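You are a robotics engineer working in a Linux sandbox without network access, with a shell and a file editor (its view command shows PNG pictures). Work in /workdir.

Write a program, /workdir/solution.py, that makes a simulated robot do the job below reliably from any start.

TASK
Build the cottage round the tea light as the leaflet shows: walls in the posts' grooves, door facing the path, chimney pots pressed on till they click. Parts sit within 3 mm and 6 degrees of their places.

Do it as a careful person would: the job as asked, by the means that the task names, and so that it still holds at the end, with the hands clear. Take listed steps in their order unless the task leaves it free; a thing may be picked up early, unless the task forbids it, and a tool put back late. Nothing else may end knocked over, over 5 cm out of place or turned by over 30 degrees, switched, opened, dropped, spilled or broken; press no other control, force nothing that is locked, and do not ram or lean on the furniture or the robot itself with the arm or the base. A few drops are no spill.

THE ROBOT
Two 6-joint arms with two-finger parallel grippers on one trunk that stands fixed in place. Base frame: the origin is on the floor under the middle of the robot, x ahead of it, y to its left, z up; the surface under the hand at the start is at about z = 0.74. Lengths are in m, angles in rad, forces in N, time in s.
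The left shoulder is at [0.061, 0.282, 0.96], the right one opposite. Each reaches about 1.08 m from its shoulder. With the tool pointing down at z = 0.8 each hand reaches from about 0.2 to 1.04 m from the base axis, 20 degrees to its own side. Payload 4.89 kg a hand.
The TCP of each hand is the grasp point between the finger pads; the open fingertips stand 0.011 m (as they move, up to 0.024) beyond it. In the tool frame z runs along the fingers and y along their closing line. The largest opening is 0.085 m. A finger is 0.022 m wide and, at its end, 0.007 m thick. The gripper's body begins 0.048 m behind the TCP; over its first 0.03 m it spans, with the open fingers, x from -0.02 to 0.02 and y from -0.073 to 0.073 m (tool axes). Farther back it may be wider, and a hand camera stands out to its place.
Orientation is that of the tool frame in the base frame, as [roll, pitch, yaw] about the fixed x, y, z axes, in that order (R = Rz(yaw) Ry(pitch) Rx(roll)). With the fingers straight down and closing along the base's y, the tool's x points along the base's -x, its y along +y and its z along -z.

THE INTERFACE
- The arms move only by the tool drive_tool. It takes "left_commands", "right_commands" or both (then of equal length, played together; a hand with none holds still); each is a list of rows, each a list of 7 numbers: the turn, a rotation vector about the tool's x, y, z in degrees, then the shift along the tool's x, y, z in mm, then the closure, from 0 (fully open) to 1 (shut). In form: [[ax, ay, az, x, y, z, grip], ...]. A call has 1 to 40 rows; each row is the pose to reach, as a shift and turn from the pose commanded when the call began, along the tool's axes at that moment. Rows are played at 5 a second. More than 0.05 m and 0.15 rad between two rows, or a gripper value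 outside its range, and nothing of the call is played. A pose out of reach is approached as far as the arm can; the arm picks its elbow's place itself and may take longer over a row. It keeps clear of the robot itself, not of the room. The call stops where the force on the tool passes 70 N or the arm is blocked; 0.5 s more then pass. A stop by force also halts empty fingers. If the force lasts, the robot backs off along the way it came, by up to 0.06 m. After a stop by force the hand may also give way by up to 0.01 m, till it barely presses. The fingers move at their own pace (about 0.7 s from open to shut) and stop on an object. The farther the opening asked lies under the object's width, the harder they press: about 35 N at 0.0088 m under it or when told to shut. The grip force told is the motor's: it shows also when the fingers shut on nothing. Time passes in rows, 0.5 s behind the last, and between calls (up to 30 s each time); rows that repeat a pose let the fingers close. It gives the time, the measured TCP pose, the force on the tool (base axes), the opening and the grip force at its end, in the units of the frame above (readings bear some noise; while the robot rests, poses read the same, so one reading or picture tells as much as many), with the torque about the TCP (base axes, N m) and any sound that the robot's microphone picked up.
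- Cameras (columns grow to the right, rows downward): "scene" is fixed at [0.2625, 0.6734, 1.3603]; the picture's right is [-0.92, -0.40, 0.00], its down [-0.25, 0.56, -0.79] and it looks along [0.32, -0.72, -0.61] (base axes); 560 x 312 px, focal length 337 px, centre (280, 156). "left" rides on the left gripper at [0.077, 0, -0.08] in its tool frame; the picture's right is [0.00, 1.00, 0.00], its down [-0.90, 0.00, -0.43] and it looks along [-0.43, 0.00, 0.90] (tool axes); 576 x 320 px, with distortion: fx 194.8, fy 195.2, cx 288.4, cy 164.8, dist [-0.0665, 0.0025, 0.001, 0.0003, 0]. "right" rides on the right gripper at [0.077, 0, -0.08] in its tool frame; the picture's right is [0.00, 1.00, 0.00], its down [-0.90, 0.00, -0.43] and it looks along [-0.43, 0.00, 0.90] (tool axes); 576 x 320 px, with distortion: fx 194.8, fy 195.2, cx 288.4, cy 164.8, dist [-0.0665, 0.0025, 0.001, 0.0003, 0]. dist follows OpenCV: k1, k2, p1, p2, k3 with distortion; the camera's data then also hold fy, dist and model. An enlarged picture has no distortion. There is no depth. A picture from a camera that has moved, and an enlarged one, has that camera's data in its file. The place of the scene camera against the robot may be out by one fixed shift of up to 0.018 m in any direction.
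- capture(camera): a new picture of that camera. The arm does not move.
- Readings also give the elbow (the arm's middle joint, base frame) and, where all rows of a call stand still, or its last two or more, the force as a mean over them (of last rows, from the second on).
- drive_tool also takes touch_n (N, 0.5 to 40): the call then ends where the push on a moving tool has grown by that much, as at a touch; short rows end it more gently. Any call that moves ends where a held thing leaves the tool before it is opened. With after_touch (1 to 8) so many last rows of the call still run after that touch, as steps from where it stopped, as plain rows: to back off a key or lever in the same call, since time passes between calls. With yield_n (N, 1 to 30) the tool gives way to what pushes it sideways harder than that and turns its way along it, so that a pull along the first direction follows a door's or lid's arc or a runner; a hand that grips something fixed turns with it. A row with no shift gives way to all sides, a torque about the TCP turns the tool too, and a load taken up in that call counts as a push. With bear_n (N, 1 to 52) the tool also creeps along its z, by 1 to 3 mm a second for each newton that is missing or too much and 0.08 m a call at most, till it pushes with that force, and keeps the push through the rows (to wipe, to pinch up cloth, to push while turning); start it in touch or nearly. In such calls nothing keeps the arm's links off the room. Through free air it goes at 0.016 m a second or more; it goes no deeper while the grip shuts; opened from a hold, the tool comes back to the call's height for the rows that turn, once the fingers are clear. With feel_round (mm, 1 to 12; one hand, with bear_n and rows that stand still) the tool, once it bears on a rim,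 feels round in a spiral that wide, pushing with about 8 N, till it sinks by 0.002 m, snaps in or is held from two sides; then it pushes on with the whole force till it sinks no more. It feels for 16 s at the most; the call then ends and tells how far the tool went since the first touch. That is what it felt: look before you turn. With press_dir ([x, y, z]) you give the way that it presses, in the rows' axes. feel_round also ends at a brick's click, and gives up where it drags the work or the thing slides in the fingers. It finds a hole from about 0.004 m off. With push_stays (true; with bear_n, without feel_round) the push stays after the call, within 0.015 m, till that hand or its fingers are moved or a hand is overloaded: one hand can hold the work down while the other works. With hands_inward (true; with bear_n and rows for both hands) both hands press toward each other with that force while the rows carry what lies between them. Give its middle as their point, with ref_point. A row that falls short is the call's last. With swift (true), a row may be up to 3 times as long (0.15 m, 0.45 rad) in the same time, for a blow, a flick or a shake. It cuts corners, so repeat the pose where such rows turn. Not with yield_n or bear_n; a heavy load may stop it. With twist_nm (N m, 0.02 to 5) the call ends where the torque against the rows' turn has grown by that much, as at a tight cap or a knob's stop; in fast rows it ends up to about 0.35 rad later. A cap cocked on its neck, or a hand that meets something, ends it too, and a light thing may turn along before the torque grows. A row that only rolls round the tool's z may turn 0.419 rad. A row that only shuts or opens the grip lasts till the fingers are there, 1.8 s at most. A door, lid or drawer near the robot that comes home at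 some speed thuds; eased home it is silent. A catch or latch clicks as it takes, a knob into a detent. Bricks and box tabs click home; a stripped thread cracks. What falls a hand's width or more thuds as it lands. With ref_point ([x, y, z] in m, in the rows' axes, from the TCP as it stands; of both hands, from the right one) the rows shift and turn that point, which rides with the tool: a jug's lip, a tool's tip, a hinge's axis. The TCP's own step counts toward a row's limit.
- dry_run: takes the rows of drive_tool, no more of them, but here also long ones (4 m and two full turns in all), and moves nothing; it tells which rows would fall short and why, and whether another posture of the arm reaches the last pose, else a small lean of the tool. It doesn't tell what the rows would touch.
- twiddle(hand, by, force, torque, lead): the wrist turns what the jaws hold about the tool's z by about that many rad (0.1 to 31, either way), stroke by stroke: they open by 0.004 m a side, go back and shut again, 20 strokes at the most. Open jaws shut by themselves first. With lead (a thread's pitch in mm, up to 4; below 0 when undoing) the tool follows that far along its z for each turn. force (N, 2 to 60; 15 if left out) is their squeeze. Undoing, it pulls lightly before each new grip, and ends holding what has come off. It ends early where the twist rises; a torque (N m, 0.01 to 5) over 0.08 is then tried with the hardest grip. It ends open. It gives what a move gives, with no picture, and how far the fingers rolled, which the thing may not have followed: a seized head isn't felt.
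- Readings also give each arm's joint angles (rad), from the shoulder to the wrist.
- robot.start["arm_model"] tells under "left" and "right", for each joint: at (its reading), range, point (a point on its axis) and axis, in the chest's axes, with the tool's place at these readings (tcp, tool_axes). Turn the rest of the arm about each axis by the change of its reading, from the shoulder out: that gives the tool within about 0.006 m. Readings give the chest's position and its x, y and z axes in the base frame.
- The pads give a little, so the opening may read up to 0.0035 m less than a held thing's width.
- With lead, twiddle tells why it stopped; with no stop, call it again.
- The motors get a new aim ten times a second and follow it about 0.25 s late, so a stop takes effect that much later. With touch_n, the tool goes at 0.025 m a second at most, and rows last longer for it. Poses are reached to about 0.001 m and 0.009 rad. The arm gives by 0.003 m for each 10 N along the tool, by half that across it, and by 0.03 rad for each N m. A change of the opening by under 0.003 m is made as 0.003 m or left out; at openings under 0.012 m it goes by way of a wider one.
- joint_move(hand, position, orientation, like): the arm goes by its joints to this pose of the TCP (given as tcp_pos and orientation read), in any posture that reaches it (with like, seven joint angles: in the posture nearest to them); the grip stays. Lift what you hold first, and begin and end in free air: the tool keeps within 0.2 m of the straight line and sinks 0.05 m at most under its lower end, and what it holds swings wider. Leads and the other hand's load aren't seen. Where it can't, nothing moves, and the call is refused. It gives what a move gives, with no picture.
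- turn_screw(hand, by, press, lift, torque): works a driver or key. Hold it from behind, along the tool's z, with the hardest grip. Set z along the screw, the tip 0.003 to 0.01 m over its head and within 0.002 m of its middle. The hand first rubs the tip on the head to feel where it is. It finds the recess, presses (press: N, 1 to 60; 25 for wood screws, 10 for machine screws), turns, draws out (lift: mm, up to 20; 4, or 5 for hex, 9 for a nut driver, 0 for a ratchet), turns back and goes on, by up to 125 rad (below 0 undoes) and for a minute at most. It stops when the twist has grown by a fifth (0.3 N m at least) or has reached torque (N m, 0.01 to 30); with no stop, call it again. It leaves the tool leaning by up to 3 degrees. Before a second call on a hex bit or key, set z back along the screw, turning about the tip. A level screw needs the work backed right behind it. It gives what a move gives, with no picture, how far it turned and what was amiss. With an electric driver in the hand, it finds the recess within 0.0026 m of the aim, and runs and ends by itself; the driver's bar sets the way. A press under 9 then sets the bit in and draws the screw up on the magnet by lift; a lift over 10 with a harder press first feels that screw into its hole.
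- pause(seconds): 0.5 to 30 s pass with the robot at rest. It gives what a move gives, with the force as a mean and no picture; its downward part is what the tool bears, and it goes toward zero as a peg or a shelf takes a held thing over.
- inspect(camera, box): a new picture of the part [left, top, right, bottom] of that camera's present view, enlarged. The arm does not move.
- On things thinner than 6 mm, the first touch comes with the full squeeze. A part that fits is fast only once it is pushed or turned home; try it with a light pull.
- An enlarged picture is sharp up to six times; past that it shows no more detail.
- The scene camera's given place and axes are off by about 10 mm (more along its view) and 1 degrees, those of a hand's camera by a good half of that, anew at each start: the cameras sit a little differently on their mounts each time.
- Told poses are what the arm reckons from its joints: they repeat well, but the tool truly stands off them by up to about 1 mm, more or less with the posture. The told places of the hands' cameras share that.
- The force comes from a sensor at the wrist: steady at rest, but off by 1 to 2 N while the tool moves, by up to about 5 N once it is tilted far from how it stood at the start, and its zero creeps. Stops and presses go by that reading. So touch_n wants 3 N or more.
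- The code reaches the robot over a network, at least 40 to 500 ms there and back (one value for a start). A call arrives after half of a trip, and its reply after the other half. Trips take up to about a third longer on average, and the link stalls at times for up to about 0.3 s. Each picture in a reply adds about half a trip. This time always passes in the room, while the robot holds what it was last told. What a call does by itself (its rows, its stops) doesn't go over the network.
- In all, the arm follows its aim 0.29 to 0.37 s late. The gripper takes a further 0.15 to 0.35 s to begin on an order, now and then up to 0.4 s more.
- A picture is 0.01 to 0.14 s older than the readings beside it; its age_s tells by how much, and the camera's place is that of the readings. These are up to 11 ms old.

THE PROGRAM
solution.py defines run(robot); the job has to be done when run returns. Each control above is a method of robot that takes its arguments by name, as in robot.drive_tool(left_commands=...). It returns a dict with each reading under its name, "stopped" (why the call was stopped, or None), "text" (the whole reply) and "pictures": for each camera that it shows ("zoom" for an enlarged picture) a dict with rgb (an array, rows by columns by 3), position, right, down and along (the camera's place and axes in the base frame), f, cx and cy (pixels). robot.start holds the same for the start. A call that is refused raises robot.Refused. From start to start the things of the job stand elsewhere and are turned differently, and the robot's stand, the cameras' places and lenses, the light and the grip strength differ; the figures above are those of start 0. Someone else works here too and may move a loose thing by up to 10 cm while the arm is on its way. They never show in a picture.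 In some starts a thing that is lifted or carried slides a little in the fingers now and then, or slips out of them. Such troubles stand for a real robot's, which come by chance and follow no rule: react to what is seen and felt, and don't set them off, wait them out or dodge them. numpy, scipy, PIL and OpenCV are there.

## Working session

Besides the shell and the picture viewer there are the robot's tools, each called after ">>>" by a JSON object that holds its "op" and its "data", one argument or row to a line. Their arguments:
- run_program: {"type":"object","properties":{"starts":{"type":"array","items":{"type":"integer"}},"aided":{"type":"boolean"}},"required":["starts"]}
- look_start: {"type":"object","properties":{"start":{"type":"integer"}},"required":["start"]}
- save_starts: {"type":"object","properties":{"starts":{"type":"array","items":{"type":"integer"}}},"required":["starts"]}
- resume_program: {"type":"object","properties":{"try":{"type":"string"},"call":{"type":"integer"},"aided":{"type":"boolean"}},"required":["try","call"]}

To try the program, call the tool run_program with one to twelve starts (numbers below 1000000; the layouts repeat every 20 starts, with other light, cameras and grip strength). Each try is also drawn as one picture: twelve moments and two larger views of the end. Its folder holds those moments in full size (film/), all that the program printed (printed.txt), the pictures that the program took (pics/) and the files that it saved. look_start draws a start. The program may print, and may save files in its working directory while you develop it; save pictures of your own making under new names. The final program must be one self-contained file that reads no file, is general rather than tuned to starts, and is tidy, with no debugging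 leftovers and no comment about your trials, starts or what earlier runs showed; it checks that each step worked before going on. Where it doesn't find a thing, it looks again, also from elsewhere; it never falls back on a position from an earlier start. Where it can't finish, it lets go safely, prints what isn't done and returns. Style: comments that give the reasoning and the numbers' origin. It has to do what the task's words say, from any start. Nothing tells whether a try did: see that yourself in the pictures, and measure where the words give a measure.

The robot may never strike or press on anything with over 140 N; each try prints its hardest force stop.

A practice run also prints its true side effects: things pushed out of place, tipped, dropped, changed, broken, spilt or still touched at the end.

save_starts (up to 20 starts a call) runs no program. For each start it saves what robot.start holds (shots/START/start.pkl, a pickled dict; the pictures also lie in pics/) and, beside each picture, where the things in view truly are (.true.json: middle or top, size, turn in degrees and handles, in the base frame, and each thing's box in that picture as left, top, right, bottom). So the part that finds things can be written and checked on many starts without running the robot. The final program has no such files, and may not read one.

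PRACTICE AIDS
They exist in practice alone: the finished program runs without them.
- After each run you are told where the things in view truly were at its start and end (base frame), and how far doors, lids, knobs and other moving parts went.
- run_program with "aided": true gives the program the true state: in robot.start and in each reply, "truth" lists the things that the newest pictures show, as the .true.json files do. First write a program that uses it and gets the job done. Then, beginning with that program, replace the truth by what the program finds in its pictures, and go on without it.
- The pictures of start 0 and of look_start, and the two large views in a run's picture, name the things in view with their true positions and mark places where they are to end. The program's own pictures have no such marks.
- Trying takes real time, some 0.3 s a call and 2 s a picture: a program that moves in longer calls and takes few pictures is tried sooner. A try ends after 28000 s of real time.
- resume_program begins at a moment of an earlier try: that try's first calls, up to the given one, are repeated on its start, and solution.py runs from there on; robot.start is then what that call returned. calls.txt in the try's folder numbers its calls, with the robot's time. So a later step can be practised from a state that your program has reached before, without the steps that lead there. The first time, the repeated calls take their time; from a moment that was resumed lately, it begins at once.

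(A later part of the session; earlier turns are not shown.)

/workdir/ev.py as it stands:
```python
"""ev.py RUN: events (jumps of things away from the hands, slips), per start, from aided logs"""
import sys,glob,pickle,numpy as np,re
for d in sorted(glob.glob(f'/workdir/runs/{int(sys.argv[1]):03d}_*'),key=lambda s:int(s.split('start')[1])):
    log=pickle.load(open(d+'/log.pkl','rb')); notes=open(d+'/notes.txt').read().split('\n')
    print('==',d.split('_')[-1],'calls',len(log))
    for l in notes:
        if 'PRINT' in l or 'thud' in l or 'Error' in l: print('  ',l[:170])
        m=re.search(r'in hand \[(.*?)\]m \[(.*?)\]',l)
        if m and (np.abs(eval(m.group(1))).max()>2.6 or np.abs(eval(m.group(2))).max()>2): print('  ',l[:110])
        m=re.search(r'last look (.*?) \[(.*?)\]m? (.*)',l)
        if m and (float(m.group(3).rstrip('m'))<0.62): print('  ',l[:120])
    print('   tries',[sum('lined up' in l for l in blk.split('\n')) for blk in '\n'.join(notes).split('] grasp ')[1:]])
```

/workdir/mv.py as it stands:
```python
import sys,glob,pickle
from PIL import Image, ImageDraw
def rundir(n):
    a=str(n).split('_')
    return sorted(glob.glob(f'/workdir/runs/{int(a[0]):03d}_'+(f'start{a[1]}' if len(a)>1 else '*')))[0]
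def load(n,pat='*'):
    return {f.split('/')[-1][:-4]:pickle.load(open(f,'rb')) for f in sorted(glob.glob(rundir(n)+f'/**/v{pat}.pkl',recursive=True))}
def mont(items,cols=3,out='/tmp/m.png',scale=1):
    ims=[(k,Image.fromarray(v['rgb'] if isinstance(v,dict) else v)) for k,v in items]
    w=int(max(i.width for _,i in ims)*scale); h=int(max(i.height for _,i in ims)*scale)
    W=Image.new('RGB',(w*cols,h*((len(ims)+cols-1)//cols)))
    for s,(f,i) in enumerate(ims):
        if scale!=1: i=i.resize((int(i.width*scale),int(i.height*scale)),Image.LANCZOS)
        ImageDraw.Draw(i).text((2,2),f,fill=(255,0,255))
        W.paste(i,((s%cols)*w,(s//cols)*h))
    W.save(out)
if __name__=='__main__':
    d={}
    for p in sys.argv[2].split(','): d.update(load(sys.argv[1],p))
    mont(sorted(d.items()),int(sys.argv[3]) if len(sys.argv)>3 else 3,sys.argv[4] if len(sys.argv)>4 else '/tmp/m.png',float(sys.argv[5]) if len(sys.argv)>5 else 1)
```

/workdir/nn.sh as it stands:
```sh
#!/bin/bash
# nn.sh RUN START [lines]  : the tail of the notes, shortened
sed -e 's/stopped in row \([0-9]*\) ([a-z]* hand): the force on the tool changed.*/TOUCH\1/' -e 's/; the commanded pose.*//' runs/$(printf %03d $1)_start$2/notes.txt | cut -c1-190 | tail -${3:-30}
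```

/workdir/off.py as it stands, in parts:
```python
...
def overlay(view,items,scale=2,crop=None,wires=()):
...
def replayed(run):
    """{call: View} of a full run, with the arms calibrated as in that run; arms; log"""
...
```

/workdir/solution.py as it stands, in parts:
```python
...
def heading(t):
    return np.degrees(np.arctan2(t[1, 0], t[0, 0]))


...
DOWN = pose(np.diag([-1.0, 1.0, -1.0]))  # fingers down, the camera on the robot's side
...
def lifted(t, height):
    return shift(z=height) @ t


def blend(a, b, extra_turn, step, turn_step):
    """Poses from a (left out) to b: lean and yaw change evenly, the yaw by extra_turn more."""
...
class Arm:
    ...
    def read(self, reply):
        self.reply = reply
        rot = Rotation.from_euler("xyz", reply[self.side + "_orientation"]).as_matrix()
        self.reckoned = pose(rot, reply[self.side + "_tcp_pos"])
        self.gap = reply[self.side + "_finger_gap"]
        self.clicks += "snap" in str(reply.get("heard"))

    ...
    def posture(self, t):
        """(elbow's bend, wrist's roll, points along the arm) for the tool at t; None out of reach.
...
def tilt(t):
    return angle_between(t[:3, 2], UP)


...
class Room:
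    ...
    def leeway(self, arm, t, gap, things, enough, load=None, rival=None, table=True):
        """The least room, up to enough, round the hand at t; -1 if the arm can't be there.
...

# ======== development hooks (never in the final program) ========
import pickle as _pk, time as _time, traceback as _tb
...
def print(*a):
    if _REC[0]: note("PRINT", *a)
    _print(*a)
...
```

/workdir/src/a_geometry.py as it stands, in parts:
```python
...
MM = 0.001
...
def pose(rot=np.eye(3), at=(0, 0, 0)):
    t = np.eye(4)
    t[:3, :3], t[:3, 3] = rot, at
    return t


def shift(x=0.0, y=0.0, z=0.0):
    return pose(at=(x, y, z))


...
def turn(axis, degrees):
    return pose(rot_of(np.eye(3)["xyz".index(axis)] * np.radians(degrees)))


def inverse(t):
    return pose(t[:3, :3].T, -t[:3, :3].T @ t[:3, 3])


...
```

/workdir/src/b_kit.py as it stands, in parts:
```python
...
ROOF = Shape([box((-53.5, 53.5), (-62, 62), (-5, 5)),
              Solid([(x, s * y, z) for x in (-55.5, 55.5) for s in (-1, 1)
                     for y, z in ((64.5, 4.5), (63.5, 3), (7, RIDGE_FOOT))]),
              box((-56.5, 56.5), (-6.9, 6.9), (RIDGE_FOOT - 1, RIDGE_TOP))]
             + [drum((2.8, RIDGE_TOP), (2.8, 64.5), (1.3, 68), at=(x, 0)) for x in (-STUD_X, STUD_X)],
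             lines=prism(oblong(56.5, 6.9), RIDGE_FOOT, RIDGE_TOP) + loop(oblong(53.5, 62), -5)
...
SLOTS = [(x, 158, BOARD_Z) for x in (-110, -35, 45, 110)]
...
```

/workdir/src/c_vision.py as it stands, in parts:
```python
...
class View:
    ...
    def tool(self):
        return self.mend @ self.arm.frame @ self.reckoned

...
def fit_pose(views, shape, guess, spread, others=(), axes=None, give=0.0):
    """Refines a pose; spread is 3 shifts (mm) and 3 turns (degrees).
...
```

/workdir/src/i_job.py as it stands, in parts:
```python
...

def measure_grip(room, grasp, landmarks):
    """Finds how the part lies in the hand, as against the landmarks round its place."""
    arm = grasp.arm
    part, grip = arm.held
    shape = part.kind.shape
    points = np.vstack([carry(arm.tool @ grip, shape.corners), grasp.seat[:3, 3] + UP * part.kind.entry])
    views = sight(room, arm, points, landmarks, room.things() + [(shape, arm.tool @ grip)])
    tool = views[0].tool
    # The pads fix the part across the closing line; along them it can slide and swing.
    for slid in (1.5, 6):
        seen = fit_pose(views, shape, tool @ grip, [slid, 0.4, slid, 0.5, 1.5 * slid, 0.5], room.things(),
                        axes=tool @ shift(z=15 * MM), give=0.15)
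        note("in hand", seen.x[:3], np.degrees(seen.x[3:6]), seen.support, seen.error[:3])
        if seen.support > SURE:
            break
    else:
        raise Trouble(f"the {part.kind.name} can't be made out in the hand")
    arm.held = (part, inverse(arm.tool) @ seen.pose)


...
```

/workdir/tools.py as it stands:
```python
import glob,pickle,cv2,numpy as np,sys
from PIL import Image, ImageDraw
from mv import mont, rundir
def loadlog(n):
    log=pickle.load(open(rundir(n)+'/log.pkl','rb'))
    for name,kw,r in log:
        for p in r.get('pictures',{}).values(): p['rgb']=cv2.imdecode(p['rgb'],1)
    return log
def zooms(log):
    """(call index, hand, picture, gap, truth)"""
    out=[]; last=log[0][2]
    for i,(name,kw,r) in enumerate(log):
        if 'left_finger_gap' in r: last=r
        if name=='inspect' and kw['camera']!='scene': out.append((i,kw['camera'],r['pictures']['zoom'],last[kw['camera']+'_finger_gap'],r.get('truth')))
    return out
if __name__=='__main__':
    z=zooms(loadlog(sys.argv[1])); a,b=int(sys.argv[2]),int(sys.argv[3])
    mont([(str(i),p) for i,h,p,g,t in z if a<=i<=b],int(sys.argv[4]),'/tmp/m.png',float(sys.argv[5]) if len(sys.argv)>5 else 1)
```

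>>> {"op": "run_program", "data": {
  "starts": [4,6,7,8,9,10,11,12],
  "aided": true
}}

```text
start 4: the program ran to its end; ended at 390 s after 255 calls; force stops 0; side effects: cottage roof is still touched; picture: runs/012_start4/film.png
truly, at the start (base frame, m): battery tea light middle [0.769, -0.316, 0.769], turned 109.0 degrees; grooved corner post middle [0.53, -0.18, 0.796], turned -90.0 degrees; grooved corner post middle [0.588, -0.18, 0.796], turned 0.0 degrees; grooved corner post middle [0.646, -0.18, 0.796], turned -180.0 degrees; grooved corner post middle [0.704, -0.18, 0.796], turned -90.0 degrees; plain wall middle [0.665, 0.118, 0.788], turned -90.0 degrees; window wall middle [0.51, 0.118, 0.788], turned -90.0 degrees; window wall middle [0.73, 0.118, 0.788], turned -90.0 degrees; door wall middle [0.585, 0.118, 0.788], turned -90.0 degrees; cottage roof middle [0.694, 0.296, 0.787], turned 78.0 degrees; fir tree middle [0.69, -0.362, 0.786], turned 30.0 degrees; chimney pot middle [0.676, -0.223, 0.762], turned 65.0 degrees; chimney pot middle [0.487, -0.266, 0.762], turned 11.0 degrees; blue plug middle [0.556, -0.579, 0.747], turned -1.0 degrees; cottage base middle [0.62, -0.04, 0.761], turned -90.0 degrees; cottage project board middle [0.62, -0.04, 0.751], turned -90.0 degrees
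truly, at the end (base frame, m): battery tea light middle [0.646, -0.04, 0.784], turned 123.0 degrees; grooved corner post middle [0.608, -0.086, 0.799], turned 0.0 degrees; grooved corner post middle [0.608, 0.006, 0.799], turned -91.0 degrees; grooved corner post middle [0.684, -0.086, 0.799], turned 90.0 degrees; grooved corner post middle [0.684, 0.006, 0.799], turned 180.0 degrees; plain wall middle [0.684, -0.04, 0.803], turned -90.0 degrees; window wall middle [0.646, -0.086, 0.803], turned 0.0 degrees; window wall middle [0.647, 0.006, 0.803], turned 1.0 degrees; door wall middle [0.608, -0.041, 0.803], turned -90.0 degrees; cottage roof middle [0.695, 0.296, 0.813], turned 78.0 degrees; fir tree middle [0.69, -0.362, 0.786], turned 30.0 degrees; chimney pot middle [0.676, -0.223, 0.762], turned 65.0 degrees; chimney pot middle [0.487, -0.266, 0.762], turned 11.0 degrees; folded blue t-shirt middle [0.58, 0.5, 0.771], turned -89.0 degrees; folded blue t-shirt middle [0.59, 0.504, 0.75], turned -91.0 degrees; blue painting t-shirt middle [0.842, 0.49, 0.772], its own corners (two of the hem, then the upper outer ends) [[0.921, 0.496, 0.741], [0.849, 0.487, 0.741], [0.793, 0.589, 0.741], [0.897, 0.414, 0.741]], the middle of its top edge [0.758, 0.514, 0.745], 21% lying open
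Not finished: no clear way for the left hand.
calls 255 t 390 cpu 20

start 6: the program ran to its end; ended at 617 s after 372 calls; force stops 0; side effects: none; picture: runs/012_start6/film.png
truly, at the start (base frame, m): battery tea light middle [0.721, -0.333, 0.765], turned -40.0 degrees; grooved corner post middle [0.68, -0.08, 0.796], turned -90.0 degrees; grooved corner post middle [0.738, -0.08, 0.796], turned 0.0 degrees; grooved corner post middle [0.796, -0.08, 0.796], turned -180.0 degrees; grooved corner post middle [0.854, -0.08, 0.796], turned -90.0 degrees; plain wall middle [0.815, 0.218, 0.788], turned -90.0 degrees; window wall middle [0.66, 0.218, 0.788], turned -90.0 degrees; window wall middle [0.88, 0.218, 0.788], turned -90.0 degrees; door wall middle [0.735, 0.218, 0.788], turned -90.0 degrees; cottage roof middle [0.687, 0.404, 0.787], turned -169.0 degrees; fir tree middle [0.805, -0.343, 0.775], turned -146.0 degrees; chimney pot middle [0.853, -0.165, 0.762], turned 59.0 degrees; chimney pot middle [0.582, -0.158, 0.749], turned 95.0 degrees; red plug middle [0.646, -0.469, 0.747], turned -1.0 degrees; cottage base middle [0.77, 0.06, 0.761], turned -90.0 degrees; cottage project board middle [0.77, 0.06, 0.751], turned -90.0 degrees
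truly, at the end (base frame, m): battery tea light middle [0.795, 0.06, 0.784], turned 16.0 degrees; grooved corner post middle [0.758, 0.014, 0.799], turned 0.0 degrees; grooved corner post middle [0.758, 0.106, 0.799], turned -90.0 degrees; grooved corner post middle [0.834, 0.013, 0.799], turned 89.0 degrees; grooved corner post middle [0.834, 0.106, 0.799], turned -180.0 degrees; plain wall middle [0.834, 0.06, 0.803], turned -90.0 degrees; window wall middle [0.796, 0.013, 0.803], turned 0.0 degrees; window wall middle [0.796, 0.105, 0.803], turned 0.0 degrees; door wall middle [0.758, 0.06, 0.803], turned -90.0 degrees; cottage roof middle [0.796, 0.059, 0.871], turned -90.0 degrees; fir tree middle [0.702, 0.014, 0.791], turned -117.0 degrees; chimney pot middle [0.752, 0.059, 0.909], turned 58.0 degrees; chimney pot middle [0.84, 0.059, 0.909], turned -73.0 degrees; cottage base middle [0.77, 0.06, 0.761], turned -90.0 degrees; cottage project board middle [0.77, 0.06, 0.751], turned -90.0 degrees; folded blue t-shirt middle [0.73, 0.6, 0.771], turned -89.0 degrees
The cottage is built.
calls 372 t 617 cpu 26

start 7: the program ran to its end; ended at 374 s after 227 calls; force stops 0; side effects: none; picture: runs/012_start7/film.png
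truly, at the start (base frame, m): battery tea light middle [0.739, -0.236, 0.769], turned -76.0 degrees; grooved corner post middle [0.73, -0.18, 0.796], turned -90.0 degrees; grooved corner post middle [0.788, -0.18, 0.796], turned 0.0 degrees; grooved corner post middle [0.846, -0.18, 0.796], turned -180.0 degrees; grooved corner post middle [0.904, -0.18, 0.796], turned -90.0 degrees; plain wall middle [0.865, 0.118, 0.788], turned -90.0 degrees; window wall middle [0.71, 0.118, 0.788], turned -90.0 degrees; window wall middle [0.93, 0.118, 0.788], turned -90.0 degrees; door wall middle [0.785, 0.118, 0.788], turned -90.0 degrees; cottage roof middle [0.778, 0.289, 0.787], turned 140.0 degrees; fir tree middle [0.742, -0.31, 0.786], turned -50.0 degrees; chimney pot middle [0.65, -0.275, 0.751], turned -8.0 degrees; chimney pot middle [0.67, -0.314, 0.762], turned 140.0 degrees; red plug middle [0.696, -0.568, 0.747], turned -1.0 degrees; cottage base middle [0.82, -0.04, 0.761], turned -90.0 degrees; cottage project board middle [0.82, -0.04, 0.751], turned -90.0 degrees
truly, at the end (base frame, m): battery tea light middle [0.845, -0.04, 0.784], turned -90.0 degrees; grooved corner post middle [0.807, -0.086, 0.799], turned 0.0 degrees; grooved corner post middle [0.807, 0.006, 0.799], turned -90.0 degrees; grooved corner post middle [0.883, -0.086, 0.799], turned 90.0 degrees; grooved corner post middle [0.883, 0.006, 0.799], turned -180.0 degrees; plain wall middle [0.883, -0.04, 0.803], turned -90.0 degrees; window wall middle [0.846, -0.086, 0.803], turned 0.0 degrees; window wall middle [0.93, 0.118, 0.788], turned -90.0 degrees; door wall middle [0.785, 0.118, 0.788], turned -90.0 degrees; cottage roof middle [0.778, 0.289, 0.787], turned 140.0 degrees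; fir tree middle [0.742, -0.31, 0.786], turned -50.0 degrees; chimney pot middle [0.65, -0.275, 0.751], turned -8.0 degrees; chimney pot middle [0.67, -0.314, 0.762], turned 140.0 degrees; cottage base middle [0.819, -0.04, 0.761], turned -90.0 degrees; cottage project board middle [0.82, -0.04, 0.751], turned -90.0 degrees; folded blue t-shirt middle [0.78, 0.501, 0.771], turned -89.0 degrees
Not finished: no clear way for the left hand.
calls 227 t 374 cpu 21

start 8: the program ran to its end; ended at 579 s after 296 calls; force stops 0; side effects: cottage pot1 is still touched; picture: runs/012_start8/film.png
truly, at the start (base frame, m): battery tea light middle [0.616, -0.162, 0.769], turned 135.0 degrees; grooved corner post middle [0.63, -0.08, 0.796], turned -90.0 degrees; grooved corner post middle [0.688, -0.08, 0.796], turned 0.0 degrees; grooved corner post middle [0.746, -0.08, 0.796], turned -180.0 degrees; grooved corner post middle [0.804, -0.08, 0.796], turned -90.0 degrees; plain wall middle [0.765, 0.218, 0.788], turned -90.0 degrees; window wall middle [0.61, 0.218, 0.788], turned -90.0 degrees; window wall middle [0.83, 0.218, 0.788], turned -90.0 degrees; door wall middle [0.685, 0.218, 0.788], turned -90.0 degrees; cottage roof middle [0.762, 0.367, 0.787], turned 28.0 degrees; fir tree middle [0.828, -0.148, 0.786], turned 40.0 degrees; chimney pot middle [0.519, -0.14, 0.751], turned -99.0 degrees; chimney pot middle [0.638, -0.335, 0.751], turned -97.0 degrees; folded blue t-shirt middle [0.68, 0.6, 0.771], turned -89.0 degrees; folded blue t-shirt middle [0.69, 0.604, 0.75], turned -91.0 degrees; cottage base middle [0.72, 0.06, 0.761], turned -90.0 degrees
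truly, at the end (base frame, m): battery tea light middle [0.745, 0.06, 0.784], turned 135.0 degrees; grooved corner post middle [0.707, 0.014, 0.799], turned 0.0 degrees; grooved corner post middle [0.707, 0.106, 0.799], turned -90.0 degrees; grooved corner post middle [0.783, 0.014, 0.799], turned 90.0 degrees; grooved corner post middle [0.783, 0.106, 0.799], turned -179.0 degrees; plain wall middle [0.783, 0.06, 0.803], turned -90.0 degrees; window wall middle [0.745, 0.014, 0.803], turned 0.0 degrees; window wall middle [0.745, 0.105, 0.803], turned 0.0 degrees; door wall middle [0.707, 0.06, 0.803], turned -90.0 degrees; cottage roof middle [0.746, 0.059, 0.872], turned 90.0 degrees; fir tree middle [0.828, -0.148, 0.786], turned 39.0 degrees; chimney pot middle [0.789, 0.063, 0.927], turned -98.0 degrees; chimney pot middle [0.638, -0.335, 0.751], turned -97.0 degrees; cottage base middle [0.719, 0.06, 0.761], turned -90.0 degrees; cottage project board middle [0.72, 0.06, 0.751], turned -90.0 degrees; cottage leaflet middle [0.971, 0.06, 0.873], turned -90.0 degrees
Not finished: the chimney pot can't be made out in the hand.
calls 296 t 578 cpu 25

start 9: the program ran to its end; ended at 277 s after 172 calls; force stops 0; side effects: cottage back is still touched; picture: runs/012_start9/film.png
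truly, at the start (base frame, m): battery tea light middle [0.824, -0.391, 0.769], turned -70.0 degrees; grooved corner post middle [0.63, -0.23, 0.796], turned -90.0 degrees; grooved corner post middle [0.688, -0.23, 0.796], turned 0.0 degrees; grooved corner post middle [0.746, -0.23, 0.796], turned -180.0 degrees; grooved corner post middle [0.804, -0.23, 0.796], turned -90.0 degrees; plain wall middle [0.765, 0.068, 0.788], turned -90.0 degrees; window wall middle [0.61, 0.068, 0.788], turned -90.0 degrees; window wall middle [0.83, 0.068, 0.788], turned -90.0 degrees; door wall middle [0.685, 0.068, 0.788], turned -90.0 degrees; cottage roof middle [0.651, 0.238, 0.787], turned 36.0 degrees; fir tree middle [0.575, -0.184, 0.786], turned 138.0 degrees; chimney pot middle [0.54, -0.244, 0.749], turned -91.0 degrees; chimney pot middle [0.685, -0.424, 0.762], turned -145.0 degrees; red plug middle [0.596, -0.619, 0.747], turned -1.0 degrees; blue plug middle [0.656, -0.628, 0.747], turned -1.0 degrees; cottage base middle [0.72, -0.09, 0.761], turned -90.0 degrees
truly, at the end (base frame, m): battery tea light middle [0.746, -0.09, 0.784], turned -70.0 degrees; grooved corner post middle [0.708, -0.135, 0.799], turned 0.0 degrees; grooved corner post middle [0.708, -0.044, 0.799], turned -90.0 degrees; grooved corner post middle [0.784, -0.135, 0.799], turned 89.0 degrees; grooved corner post middle [0.784, -0.043, 0.799], turned 179.0 degrees; plain wall middle [0.765, 0.068, 0.813], turned -91.0 degrees; window wall middle [0.61, 0.068, 0.788], turned -90.0 degrees; window wall middle [0.83, 0.068, 0.788], turned -90.0 degrees; door wall middle [0.685, 0.068, 0.788], turned -90.0 degrees; cottage roof middle [0.651, 0.238, 0.787], turned 36.0 degrees; fir tree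 middle [0.575, -0.184, 0.786], turned 138.0 degrees; chimney pot middle [0.54, -0.244, 0.749], turned -91.0 degrees; chimney pot middle [0.685, -0.424, 0.762], turned -145.0 degrees; cottage base middle [0.72, -0.09, 0.761], turned -90.0 degrees; cottage project board middle [0.72, -0.09, 0.751], turned -90.0 degrees; cottage leaflet middle [0.972, -0.09, 0.873], turned -90.0 degrees
Not finished: no clear way for the left hand.
calls 172 t 277 cpu 19

start 10: the program ran to its end; ended at 557 s after 324 calls; force stops 0; side effects: none; picture: runs/012_start10/film.png
truly, at the start (base frame, m): battery tea light middle [0.819, -0.266, 0.769], turned 118.0 degrees; grooved corner post middle [0.63, -0.13, 0.796], turned -90.0 degrees; grooved corner post middle [0.688, -0.13, 0.796], turned 0.0 degrees; grooved corner post middle [0.746, -0.13, 0.796], turned -180.0 degrees; grooved corner post middle [0.804, -0.13, 0.796], turned -90.0 degrees; plain wall middle [0.765, 0.168, 0.788], turned -90.0 degrees; window wall middle [0.61, 0.168, 0.788], turned -90.0 degrees; window wall middle [0.83, 0.168, 0.788], turned -90.0 degrees; door wall middle [0.685, 0.168, 0.788], turned -90.0 degrees; cottage roof middle [0.713, 0.29, 0.787], turned 93.0 degrees; fir tree middle [0.579, -0.227, 0.786], turned -42.0 degrees; chimney pot middle [0.697, -0.255, 0.762], turned 178.0 degrees; chimney pot middle [0.841, 0.031, 0.762], turned -82.0 degrees; folded blue t-shirt middle [0.68, 0.55, 0.771], turned -89.0 degrees; folded blue t-shirt middle [0.69, 0.554, 0.75], turned -91.0 degrees; cottage base middle [0.72, 0.01, 0.761], turned -90.0 degrees
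truly, at the end (base frame, m): battery tea light middle [0.745, 0.011, 0.784], turned 118.0 degrees; grooved corner post middle [0.708, -0.036, 0.799], turned 0.0 degrees; grooved corner post middle [0.708, 0.056, 0.799], turned -90.0 degrees; grooved corner post middle [0.784, -0.036, 0.799], turned 90.0 degrees; grooved corner post middle [0.784, 0.056, 0.799], turned 180.0 degrees; plain wall middle [0.784, 0.011, 0.803], turned -90.0 degrees; window wall middle [0.747, -0.036, 0.803], turned 0.0 degrees; window wall middle [0.746, 0.057, 0.803], turned 0.0 degrees; door wall middle [0.708, 0.01, 0.803], turned -90.0 degrees; cottage roof middle [0.746, 0.01, 0.871], turned 90.0 degrees; fir tree middle [0.579, -0.227, 0.786], turned -42.0 degrees; chimney pot middle [0.79, 0.01, 0.909], turned 179.0 degrees; cottage base middle [0.72, 0.01, 0.761], turned -90.0 degrees; cottage project board middle [0.72, 0.01, 0.751], turned -90.0 degrees; red plug middle [0.596, -0.519, 0.747], turned -1.0 degrees; folded blue t-shirt middle [0.68, 0.55, 0.771], turned -89.0 degrees
the roof has moved; looking for it again
Not finished: no clear way for the left hand.
calls 324 t 557 cpu 28

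start 11: the program ran to its end; ended at 267 s after 164 calls; force stops 0; side effects: none; picture: runs/012_start11/film.png
truly, at the start (base frame, m): battery tea light middle [0.844, -0.355, 0.769], turned -98.0 degrees; grooved corner post middle [0.68, -0.23, 0.796], turned -90.0 degrees; grooved corner post middle [0.738, -0.23, 0.796], turned 0.0 degrees; grooved corner post middle [0.796, -0.23, 0.796], turned -180.0 degrees; grooved corner post middle [0.854, -0.23, 0.796], turned -90.0 degrees; plain wall middle [0.815, 0.068, 0.788], turned -90.0 degrees; window wall middle [0.66, 0.068, 0.788], turned -90.0 degrees; window wall middle [0.88, 0.068, 0.788], turned -90.0 degrees; door wall middle [0.735, 0.068, 0.788], turned -90.0 degrees; cottage roof middle [0.759, 0.243, 0.787], turned -144.0 degrees; fir tree middle [0.54, -0.179, 0.751], turned 171.0 degrees; chimney pot middle [0.757, -0.336, 0.762], turned 45.0 degrees; chimney pot middle [0.593, -0.434, 0.749], turned -106.0 degrees; folded blue t-shirt middle [0.73, 0.45, 0.771], turned -89.0 degrees; folded blue t-shirt middle [0.74, 0.454, 0.75], turned -91.0 degrees; red plug middle [0.646, -0.619, 0.747], turned -1.0 degrees
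truly, at the end (base frame, m): battery tea light middle [0.795, -0.09, 0.784], turned -98.0 degrees; grooved corner post middle [0.757, -0.137, 0.799], turned 0.0 degrees; grooved corner post middle [0.757, -0.045, 0.799], turned -90.0 degrees; grooved corner post middle [0.833, -0.137, 0.799], turned 90.0 degrees; grooved corner post middle [0.833, -0.044, 0.799], turned 179.0 degrees; plain wall middle [0.815, 0.068, 0.788], turned -90.0 degrees; window wall middle [0.66, 0.068, 0.788], turned -90.0 degrees; window wall middle [0.88, 0.068, 0.788], turned -90.0 degrees; door wall middle [0.735, 0.068, 0.788], turned -90.0 degrees; cottage roof middle [0.759, 0.243, 0.787], turned -144.0 degrees; fir tree middle [0.54, -0.179, 0.751], turned 171.0 degrees; chimney pot middle [0.757, -0.336, 0.762], turned 45.0 degrees; chimney pot middle [0.593, -0.434, 0.749], turned -106.0 degrees; cottage base middle [0.77, -0.09, 0.761], turned -90.0 degrees; cottage project board middle [0.77, -0.09, 0.751], turned -90.0 degrees; red plug middle [0.646, -0.619, 0.747], turned -1.0 degrees
Not finished: no clear way for the right hand.
calls 164 t 266 cpu 17

start 12: the program ran to its end; ended at 132 s after 70 calls; force stops 0; side effects: cottage light is still touched; picture: runs/012_start12/film.png
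truly, at the start (base frame, m): battery tea light middle [0.792, -0.269, 0.769], turned 113.0 degrees; grooved corner post middle [0.58, -0.13, 0.796], turned -90.0 degrees; grooved corner post middle [0.638, -0.13, 0.796], turned 0.0 degrees; grooved corner post middle [0.696, -0.13, 0.796], turned -180.0 degrees; grooved corner post middle [0.754, -0.13, 0.796], turned -90.0 degrees; plain wall middle [0.715, 0.168, 0.788], turned -90.0 degrees; window wall middle [0.56, 0.168, 0.788], turned -90.0 degrees; window wall middle [0.78, 0.168, 0.788], turned -90.0 degrees; door wall middle [0.635, 0.168, 0.788], turned -90.0 degrees; cottage roof middle [0.722, 0.316, 0.787], turned 92.0 degrees; fir tree middle [0.541, -0.189, 0.786], turned 99.0 degrees; chimney pot middle [0.699, -0.391, 0.749], turned -15.0 degrees; chimney pot middle [0.619, -0.235, 0.762], turned 48.0 degrees; red plug middle [0.546, -0.519, 0.747], turned -1.0 degrees; cottage base middle [0.67, 0.01, 0.761], turned -90.0 degrees; blue plug middle [0.606, -0.529, 0.747], turned -1.0 degrees
truly, at the end (base frame, m): battery tea light middle [0.697, 0.009, 0.797], turned 114.0 degrees; grooved corner post middle [0.58, -0.13, 0.796], turned -90.0 degrees; grooved corner post middle [0.638, -0.13, 0.796], turned 0.0 degrees; grooved corner post middle [0.696, -0.13, 0.796], turned 180.0 degrees; grooved corner post middle [0.754, -0.13, 0.796], turned -90.0 degrees; plain wall middle [0.715, 0.168, 0.788], turned -90.0 degrees; window wall middle [0.56, 0.168, 0.788], turned -90.0 degrees; window wall middle [0.78, 0.168, 0.788], turned -90.0 degrees; door wall middle [0.635, 0.168, 0.788], turned -90.0 degrees; cottage roof middle [0.722, 0.316, 0.787], turned 92.0 degrees; fir tree middle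 [0.541, -0.189, 0.786], turned 99.0 degrees; chimney pot middle [0.699, -0.391, 0.749], turned -15.0 degrees; chimney pot middle [0.619, -0.235, 0.762], turned 48.0 degrees; cottage base middle [0.67, 0.01, 0.761], turned -90.0 degrees; cottage project board middle [0.67, 0.01, 0.751], turned -90.0 degrees; cottage leaflet middle [0.921, 0.01, 0.873], turned -90.0 degrees
Not finished: the tea light can't be made out in the hand.
calls 70 t 131 cpu 12
```

```bash
cd /workdir && python3 ev.py 12; for s in 4 7 9 10 11; do echo == $s; ./nn.sh 12 $s 5; done; echo == 8; ./nn.sh 12 8 12; echo == 12; ./nn.sh 12 12 9
```

```text
== start4 calls 256
   [255 390s] PRINT Not finished: no clear way for the left hand.
   tries [1, 1, 1, 1, 1, 1, 1, 1, 1, 0]
== start6 calls 373
   [360 596s] in hand [-1.16, -0.1, 0.64]m [0.42, 2.71, -0.12] 0.73 [0.14, 0.05, 0.2]m
   [370 609s] PRINT The cottage is built.
   tries [1, 1, 1, 1, 1, 1, 1, 1, 1, 1, 1, 1, 1]
== start7 calls 228
   [90 159s] in hand [2.65, 1.74, 2.85]m [-0.11, 0.0, -0.45] 0.71 [0.13, 0.03, 0.17]m
   [225 369s] PRINT Not finished: no clear way for the left hand.
   tries [1, 2, 1, 1, 1, 1, 1, 0]
== start8 calls 297
   [296 578s] in hand [-4.74, 1.16, 4.83]m [0.55, -3.37, 0.01] 0.50 [0.15, 0.03, 0.16]m
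   [296 578s] PRINT Not finished: the chimney pot can't be made out in the hand.
   tries [1, 1, 1, 1, 1, 1, 1, 1, 1, 1, 0]
== start9 calls 173
   [172 277s] PRINT Not finished: no clear way for the left hand.
   tries [1, 1, 1, 1, 1, 0]
== start10 calls 325
   [263 453s] last look roof [2.87, -0.27, -0.17, 0.33, -1.87, 5.46]m 0.46
   [263 453s] PRINT the roof has moved; looking for it again
   [272 464s] last look roof [-1.22, -0.35, -0.09, -0.02, -4.93, 1.46]m 0.52
   [279 476s] in hand [2.66, -1.07, 3.31]m [0.18, -5.98, -0.01] 0.68 [0.07, 0.05, 0.16]m
   [324 557s] PRINT Not finished: no clear way for the left hand.
   tries [1, 1, 1, 1, 1, 1, 2, 1, 1, 0, 1, 1, 0]
== start11 calls 165
   [164 266s] PRINT Not finished: no clear way for the right hand.
   tries [1, 1, 1, 1, 1, 0]
== start12 calls 71
   [70 131s] PRINT Not finished: the tea light can't be made out in the hand.
   tries [0]
== 4
[248 378s] sits door wall [0.63, 0.49, -0.57]m [0.16, -0.41, -0.05] 0.96
[248 378s] grasp roof left 48.3m 36.0m [0.0, 0.0, -12.1] [0.0, 0.0, -0.0]m
[251 383s] last look roof [0.09, 0.01, 0.22, -1.1, 0.72, 1.75]m 0.91
[254 388s] gripped 14.1m 14.0m [0.19, 0.47, -0.06]m [0.3, -0.3, 0.6]
[255 390s] PRINT Not finished: no clear way for the left hand.
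== 7
[224 367s] post <[64.2, -46.1, 0.0] yaw 89.5 tilt 0.0> 0.69
[224 367s] post <[-12.1, 46.4, 0.0] yaw -90.4 tilt 0.0> 0.73
[224 367s] post <[-11.9, -46.0, 0.0] yaw -0.4 tilt 0.0> 0.85
[224 367s] grasp window wall left 2.66 26.0m [-10.94, -11.04, -89.6] [-0.07, -14.0, -0.57]
[225 369s] PRINT Not finished: no clear way for the left hand.
== 9
[165 265s] post <[-12.0, -45.5, 0.0] yaw -0.6 tilt 0.0> 0.90
[165 265s] grasp plain wall left 0.95 26.0m [-0.05, 0.05, -90.03] [0.0, 0.0, -89.85]
[168 270s] last look plain wall [-0.1, 0.1, 0.05, -3.15, 0.44, 0.19]m 0.82
[171 276s] gripped 3.9m 4.0m [-0.46, -0.0, 0.1]m [-0.2, -0.1, 0.1]
[172 277s] PRINT Not finished: no clear way for the left hand.
== 10
[321 546s] anchor [0.69, 0.85, -0.62]m 0.79
[321 546s] anchor [0.09, 0.9, 1.02]m 0.85
[321 546s] sits chimney pot [-0.24, 0.03, 0.69]m [-0.04, 0.6, 0.0] 0.76
[321 546s] grasp chimney pot left 6.97 40.0m [-18.3, -4.9, -149.03] [-11.0, -10.99, -89.57]
[324 557s] PRINT Not finished: no clear way for the left hand.
== 11
[162 262s] post <[63.8, -46.2, 0.0] yaw 89.3 tilt 0.0> 0.92
[162 262s] post <[-12.1, 45.8, 0.0] yaw -90.3 tilt 0.0> 0.83
[162 262s] post <[-12.0, -46.0, 0.0] yaw 0.1 tilt 0.0> 0.91
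[162 262s] grasp plain wall right 2.10 26.0m [11.03, -10.95, 89.49] [11.0, -10.99, 89.56]
[164 266s] PRINT Not finished: no clear way for the right hand.
== 8
[280 546s] sink -3.0m 0.0m [-0.3, 0.4, 1.0] [-0.05, -0.04, 0.0] TOUCH5
[284 549s] anchor [0.39, 0.12, -0.27]m 0.95
[284 549s] anchor [-0.95, -1.89, 1.71]m 0.79
[284 549s] sits roof [0.22, 0.16, 0.07]m [-0.18, -0.2, -0.1] 0.74
[284 549s] grasp chimney pot right 1.79 40.0m [0.0, 0.0, 15.0] [0.0, 0.0, 14.9]
[289 564s] last look chimney pot [-0.16, -0.37, -0.04, 1.59, -7.66, -0.0]m 0.75
[292 571s] gripped 18.0m 18.0m [0.1, 0.35, 1.07]m [-0.9, 0.3, 0.5]
[296 578s] anchor [0.27, 0.37, -0.83]m 0.78
[296 578s] anchor [-0.34, 0.68, -0.28]m 0.88
[296 578s] in hand [0.39, 0.31, -0.06]m [0.59, 0.08, -0.0] 0.35 [0.11, 0.03, 0.13]m
[296 578s] in hand [-4.74, 1.16, 4.83]m [0.55, -3.37, 0.01] 0.50 [0.15, 0.03, 0.16]m
[296 578s] PRINT Not finished: the chimney pot can't be made out in the hand.
== 12
[59 106s] study roof <[52.1, 305.8, -9.3] yaw 2.0 tilt 0.4> 0.86 [128, -108]
[59 106s] grasp tea light right 11.3m 59.0m [0.0, 0.0, 15.04] [0.0, 0.0, 15.0]
[63 119s] last look tea light [-0.08, -0.13, 0.22, -1.27, 1.66, -0.0]m 0.84
[66 125s] gripped 36.1m 37.0m [-0.14, -0.54, -0.95]m [-0.3, -0.2, 0.7]
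[70 131s] anchor [0.05, 0.16, 0.47]m 0.95
[70 131s] anchor [0.13, -0.4, -0.01]m 0.94
[70 131s] in hand [0.27, -0.16, -1.59]m [-0.35, 0.88, 0.0] 0.39 [0.08, 0.03, 0.12]m
[70 131s] in hand [0.44, -0.07, -1.59]m [0.02, 0.38, -0.0] 0.38 [0.08, 0.03, 0.12]m
[70 131s] PRINT Not finished: the tea light can't be made out in the hand.
```

```bash
cd /workdir && cat > rp.py <<'E'
"""replays a run's log through the present src; replay(run, upto) -> room, {function name: locals} at the stop"""
from off import *
import traceback
class Stop(BaseException): pass
class Replay:
    class Refused(Exception): pass
    def __init__(s,log,upto): s.log=log; s.start=log[0][2]; s.n=0; s.upto=upto
    def __getattr__(s,name):
        def call(**kw):
            s.n+=1
            if s.n>=len(s.log) or s.n>s.upto: raise Stop()
            if s.log[s.n][0]!=name: print('diverged at',s.n); raise Stop()
            return s.log[s.n][2]
        return call
import off
NOTES=[]
off.note=note=lambda *a: NOTES.append(a)
def replay(run,upto=10**9,old=True):
    import types
    from mv import rundir
    ns=off.__dict__
    if old:
        ns={'note':note}; exec(open(rundir(run)+'/solution.py').read().split('# ======== development hooks')[0],ns)
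    robot=Replay(loadlog(run),upto); room=ns['Room'](robot); fr={}
    try: ns['build'](room)
    except (Stop,ns['Trouble']) as e:
        print('stopped at',robot.n,repr(e)); tb=e.__traceback__
        while tb: fr[tb.tb_frame.f_code.co_name]=dict(tb.tb_frame.f_locals); tb=tb.tb_next
    return room,fr,ns
def P(t): return f"<{np.round(t[:3,3]*1000,1).tolist()} yaw {heading(t):.1f} tilt {tilt(t):.1f}>"
E
cat > t9.py <<'E'
from rp import *
for run in sys.argv[1:]:
    room,fr,ns=replay(run)
    arm,goal=fr['go']['arm'],fr['go']['goal']; start=arm.aim
    things=room.things(); load=arm.held and (arm.held[0].kind.shape,arm.held[1])
    print(run,arm.side,'start',P(start@DOWN),'goal',P(goal@DOWN),'gap',arm.gap)
    for nm,t in (('start',start),('goal',goal)):
        print(nm,[(round(room.leeway(arm,lifted(t,h),arm.gap,things,0.02,load)*1000,1),(lambda p:p and (round(p[0],2),round(p[1])))(arm.posture(lifted(t,h)))) for h in (0,0.01,0.03,0.06,0.1,0.15)])
    h=max(start[2,3],goal[2,3])+0.06
    print('over',[round(room.leeway(arm,t,arm.gap,things,0.02,load)*1000) for t in blend(*[lifted(t,h-t[2,3]) for t in (start,goal)],0,0.02,10)])
E
python3 t9.py 12_4 12_7 12_9 > /tmp/a.txt 2>&1 & python3 t9.py 12_10 12_11 > /tmp/b.txt 2>&1; wait; cat /tmp/a.txt /tmp/b.txt | sed 's/np.float64//g'
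```

```text
stopped at 255 Trouble('no clear way for the left hand')
12_4 left start <[75.0, 336.3, 82.7] yaw -12.0 tilt 0.3> goal <[25.8, 0.5, 157.4] yaw -0.1 tilt 0.2> gap 0.0141
start [((-0.6), ((1.67), 13)), ((-0.6), ((1.66), 13)), ((-0.6), ((1.64), 13)), ((19.3), ((1.61), 13)), (20.0, ((1.56), 13)), (20.0, ((1.48), 13))]
goal [((9.0), ((1.24), -28)), ((19.0), ((1.23), -28)), (20.0, ((1.2), -28)), (20.0, ((1.15), -28)), (20.0, ((1.07), -28)), (20.0, ((0.96), -28))]
over [20, 20, 20, 20, 20, 20, 20, 20, 20, 20, 20, 20, 20, 20, 20, 20, 20]
stopped at 225 Trouble('no clear way for the left hand')
12_7 left start <[63.6, 18.0, 179.1] yaw 0.9 tilt 15.0> goal <[109.5, 160.8, 96.2] yaw -90.1 tilt 14.0> gap 0.0258
start [(20.0, ((0.53), -19)), (20.0, ((0.5), -19)), (20.0, ((0.45), -19)), (20.0, ((0.34), -19)), (-1000.0, None), (-1000.0, None)]
goal [((12.0), ((0.37), 83)), (20.0, ((0.34), 83)), (20.0, ((0.28), 83)), (-1000.0, None), (-1000.0, None), (-1000.0, None)]
over [20, 20, -1000, -1000, -1000, -1000, -1000, -1000, -1000, -1000, -1000]
stopped at 172 Trouble('no clear way for the left hand')
12_9 left start <[45.5, 159.3, 86.2] yaw -90.0 tilt 0.2> goal <[64.2, -0.3, 159.1] yaw -90.2 tilt 0.3> gap 0.0039
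start [((12.9), ((1.13), 74)), (20.0, ((1.12), 74)), (20.0, ((1.1), 74)), (20.0, ((1.06), 74)), (20.0, ((1.0), 74)), (20.0, ((0.91), 74))]
goal [((8.0), ((0.36), 64)), ((18.0), ((0.32), 64)), (-1000.0, None), (-1000.0, None), (-1000.0, None), (-1000.0, None)]
over [20, 20, 20, 20, 20, 20, 20, -1000, -1000]
the roof has moved; looking for it again
stopped at 324 Trouble('no clear way for the left hand')
12_10 left start <[-123.0, 204.6, 283.3] yaw -55.0 tilt 25.0> goal <[125.5, 23.6, 42.8] yaw -150.0 tilt 14.0> gap 0.04
start [(20.0, ((1.91), 54)), (20.0, ((1.89), 54)), (20.0, ((1.85), 54)), (20.0, ((1.79), 54)), (20.0, ((1.7), 54)), (20.0, ((1.58), 54))]
goal [((6.5), ((0.31), 136)), ((5.3), ((0.28), 136)), (-1000.0, None), (-1000.0, None), (-1000.0, None), (-1000.0, None)]
over [20, 20, 20, 20, 20, 20, 20, 20, 20, 20, 20, 20, -1000, -1000, -1000, -1000]
stopped at 164 Trouble('no clear way for the right hand')
12_11 right start <[-116.6, -198.2, 282.1] yaw 55.0 tilt 25.0> goal <[45.6, 154.9, 95.9] yaw 90.0 tilt 14.0> gap 0.0265
start [(20.0, ((1.79), -62)), (20.0, ((1.77), -62)), (20.0, ((1.74), -62)), (20.0, ((1.68), -62)), (20.0, ((1.59), -62)), (20.0, ((1.46), -62))]
goal [((12.0), ((0.69), -69)), (20.0, ((0.68), -69)), (20.0, ((0.65), -69)), (20.0, ((0.6), -69)), (20.0, ((0.5), -69)), (20.0, ((0.31), -69))]
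over [20, 20, 20, 20, 20, 20, 20, 20, 20, 20, 20, 20, 20, 20, 20, 20, 20, -1000, -1000, -1000]
```

```bash
cd /workdir && cat > t9.py <<'E'
from rp import *
ims=[]
for run in ('12_8','12_12'):
    room,fr,ns=replay(run)
    L=fr['measure_grip']; shape=L['shape']; t=L['tool']@L['grip']
    for v in L['views']:
        v.__class__=View
        f=fit_pose([v],shape,t,[1.5,1.5,1.5,.5,.5,0],room.things()); print(run,f.x[:3]*1000,f.support,f.count)
        ims.append((run,overlay(v,[(shape,t)],1.5,wires=v.rival)))
room,fr,ns=replay('12_10',263)
views,arms,log=replayed('12_10')
for i in (263,272):
    roof=[p for p in room.parts if p.kind.name=='roof'][0]
    print([ (t['centre'],t.get('turn_deg')) for t in log[i][2]['truth'] if 'roof' in t['name']], roof.last, inverse(arms['left'].frame)[:3,3])
    f=fit_pose([views[i]],ROOF,shift(*roof.last)@turn('z',3),[3,3,1,1,1,3]); print(P(f.pose),f.support)
    ims.append((str(i),overlay(views[i],[(ROOF,f.pose)],1.5)))
mont(ims,2)
E
python3 t9.py; grep -E "study roof" runs/012_start10/notes.txt
```

```text
stopped at 296 Trouble("the chimney pot can't be made out in the hand")
12_8 [-0.072  1.843 -0.247] 0.6917038343965078 196
12_8 [-0.392  0.277  0.122] 0.7090718671941639 37
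stopped at 70 Trouble("the tea light can't be made out in the hand")
12_12 [ 0.251 -1.926  0.038] 0.7622404924315082 230
12_12 [ 0.257 -1.442  0.353] 0.9305944547266256 50
the roof has moved; looking for it again
stopped at 264 Stop()
[([0.713, 0.29, 0.787], None)] [-0.018  0.279  0.   ] [0.72  0.01  0.766]
<[-11.8, 279.5, -4.1] yaw 3.0 tilt 0.2> 0.5944485700534428
[([0.713, 0.29, 0.787], None)] [-0.018  0.279  0.   ] [0.72  0.01  0.766]
<[-12.0, 279.2, -2.9] yaw 3.0 tilt 0.4> 0.6177145915869293
[56 100s] study roof <[-18.3, 279.4, 0.5] yaw 2.8 tilt 2.8> 0.68 [42, -63]
[269 460s] study roof <[-8.2, 279.4, -4.8] yaw 2.7 tilt 6.3> 0.71 [50, -38]
```

View /tmp/m.png

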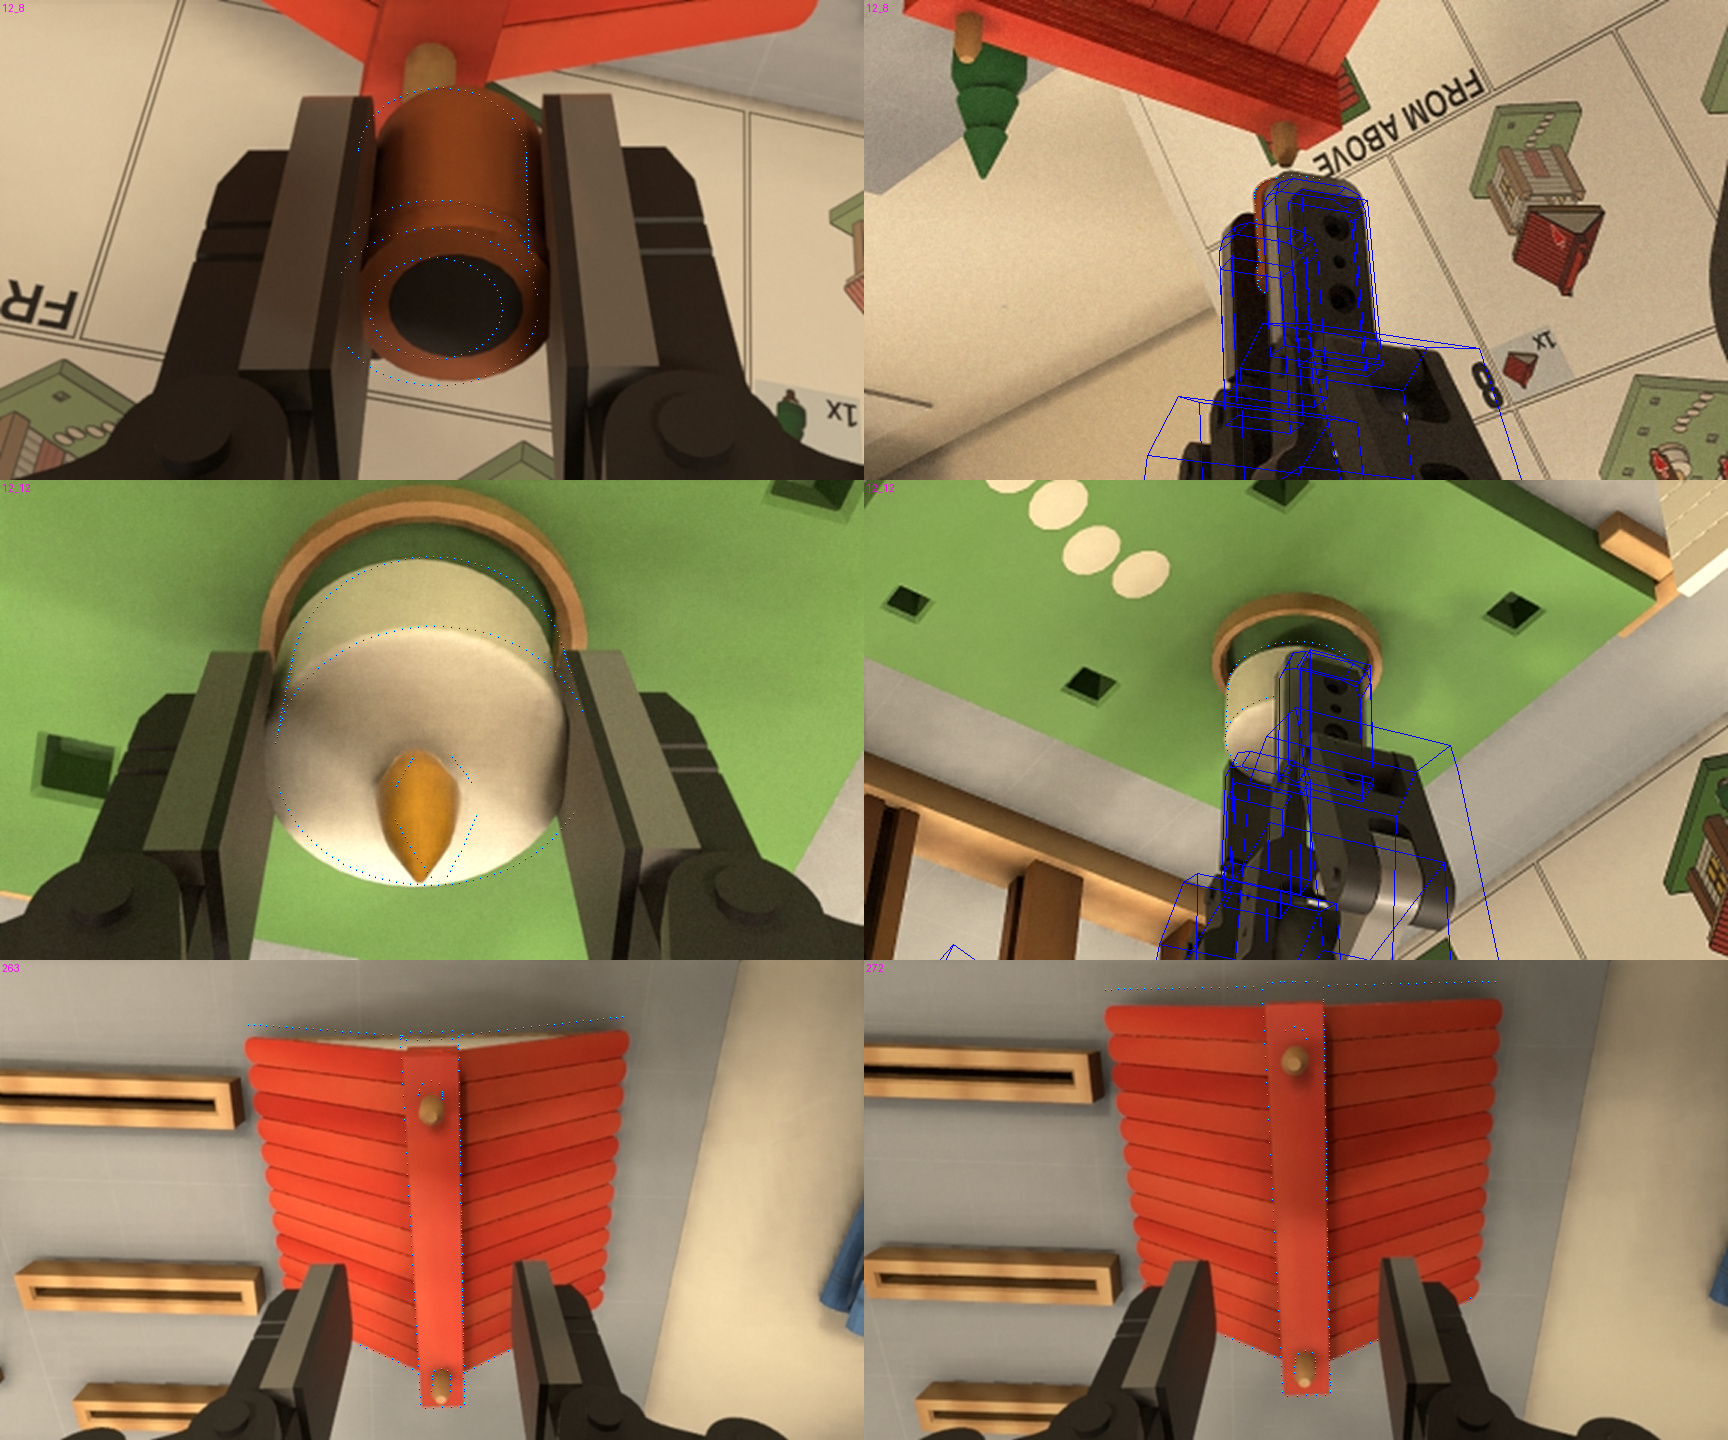

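```bash
cd /workdir && cat > t9.py <<'E'
from off import *
ims=[]
for run,calls in (('12_6',None),('11_5',None)):
    views,arms,log=replayed(run)
    import re
    from mv import rundir
    for l in open(rundir(run)+'/notes.txt'):
        if 'last look' in l and 'wall' in l:
            i=int(l[1:].split()[0]); v=views[i]; print(l[:40])
            k=int(np.argmin([np.linalg.norm(np.array(s[:2])*MM-v.tool[:2,3]) for s in SLOTS]))
            t=pose(at=np.array(SLOTS[k])*MM)@turn('z',90)
            ims.append((l[:30],v.rgb.astype(np.uint8)))
    for i in list(views)[5:7]: ims.append((str(i),views[i].rgb.astype(np.uint8)))
mont(ims[:6]+ims[10:],2,scale=1.4)
E
python3 t9.py
```

```text
[175 299s] last look plain wall [-0.21, 
[199 335s] last look window wall [-0.0, 
[223 374s] last look window wall [0.06, 
[247 414s] last look door wall [0.19, 0.
[181 275s] last look plain wall [0.14, 0
[205 310s] last look window wall [-0.16,
[227 345s] last look window wall [0.36, 
[251 382s] last look door wall [0.04, 0.
```

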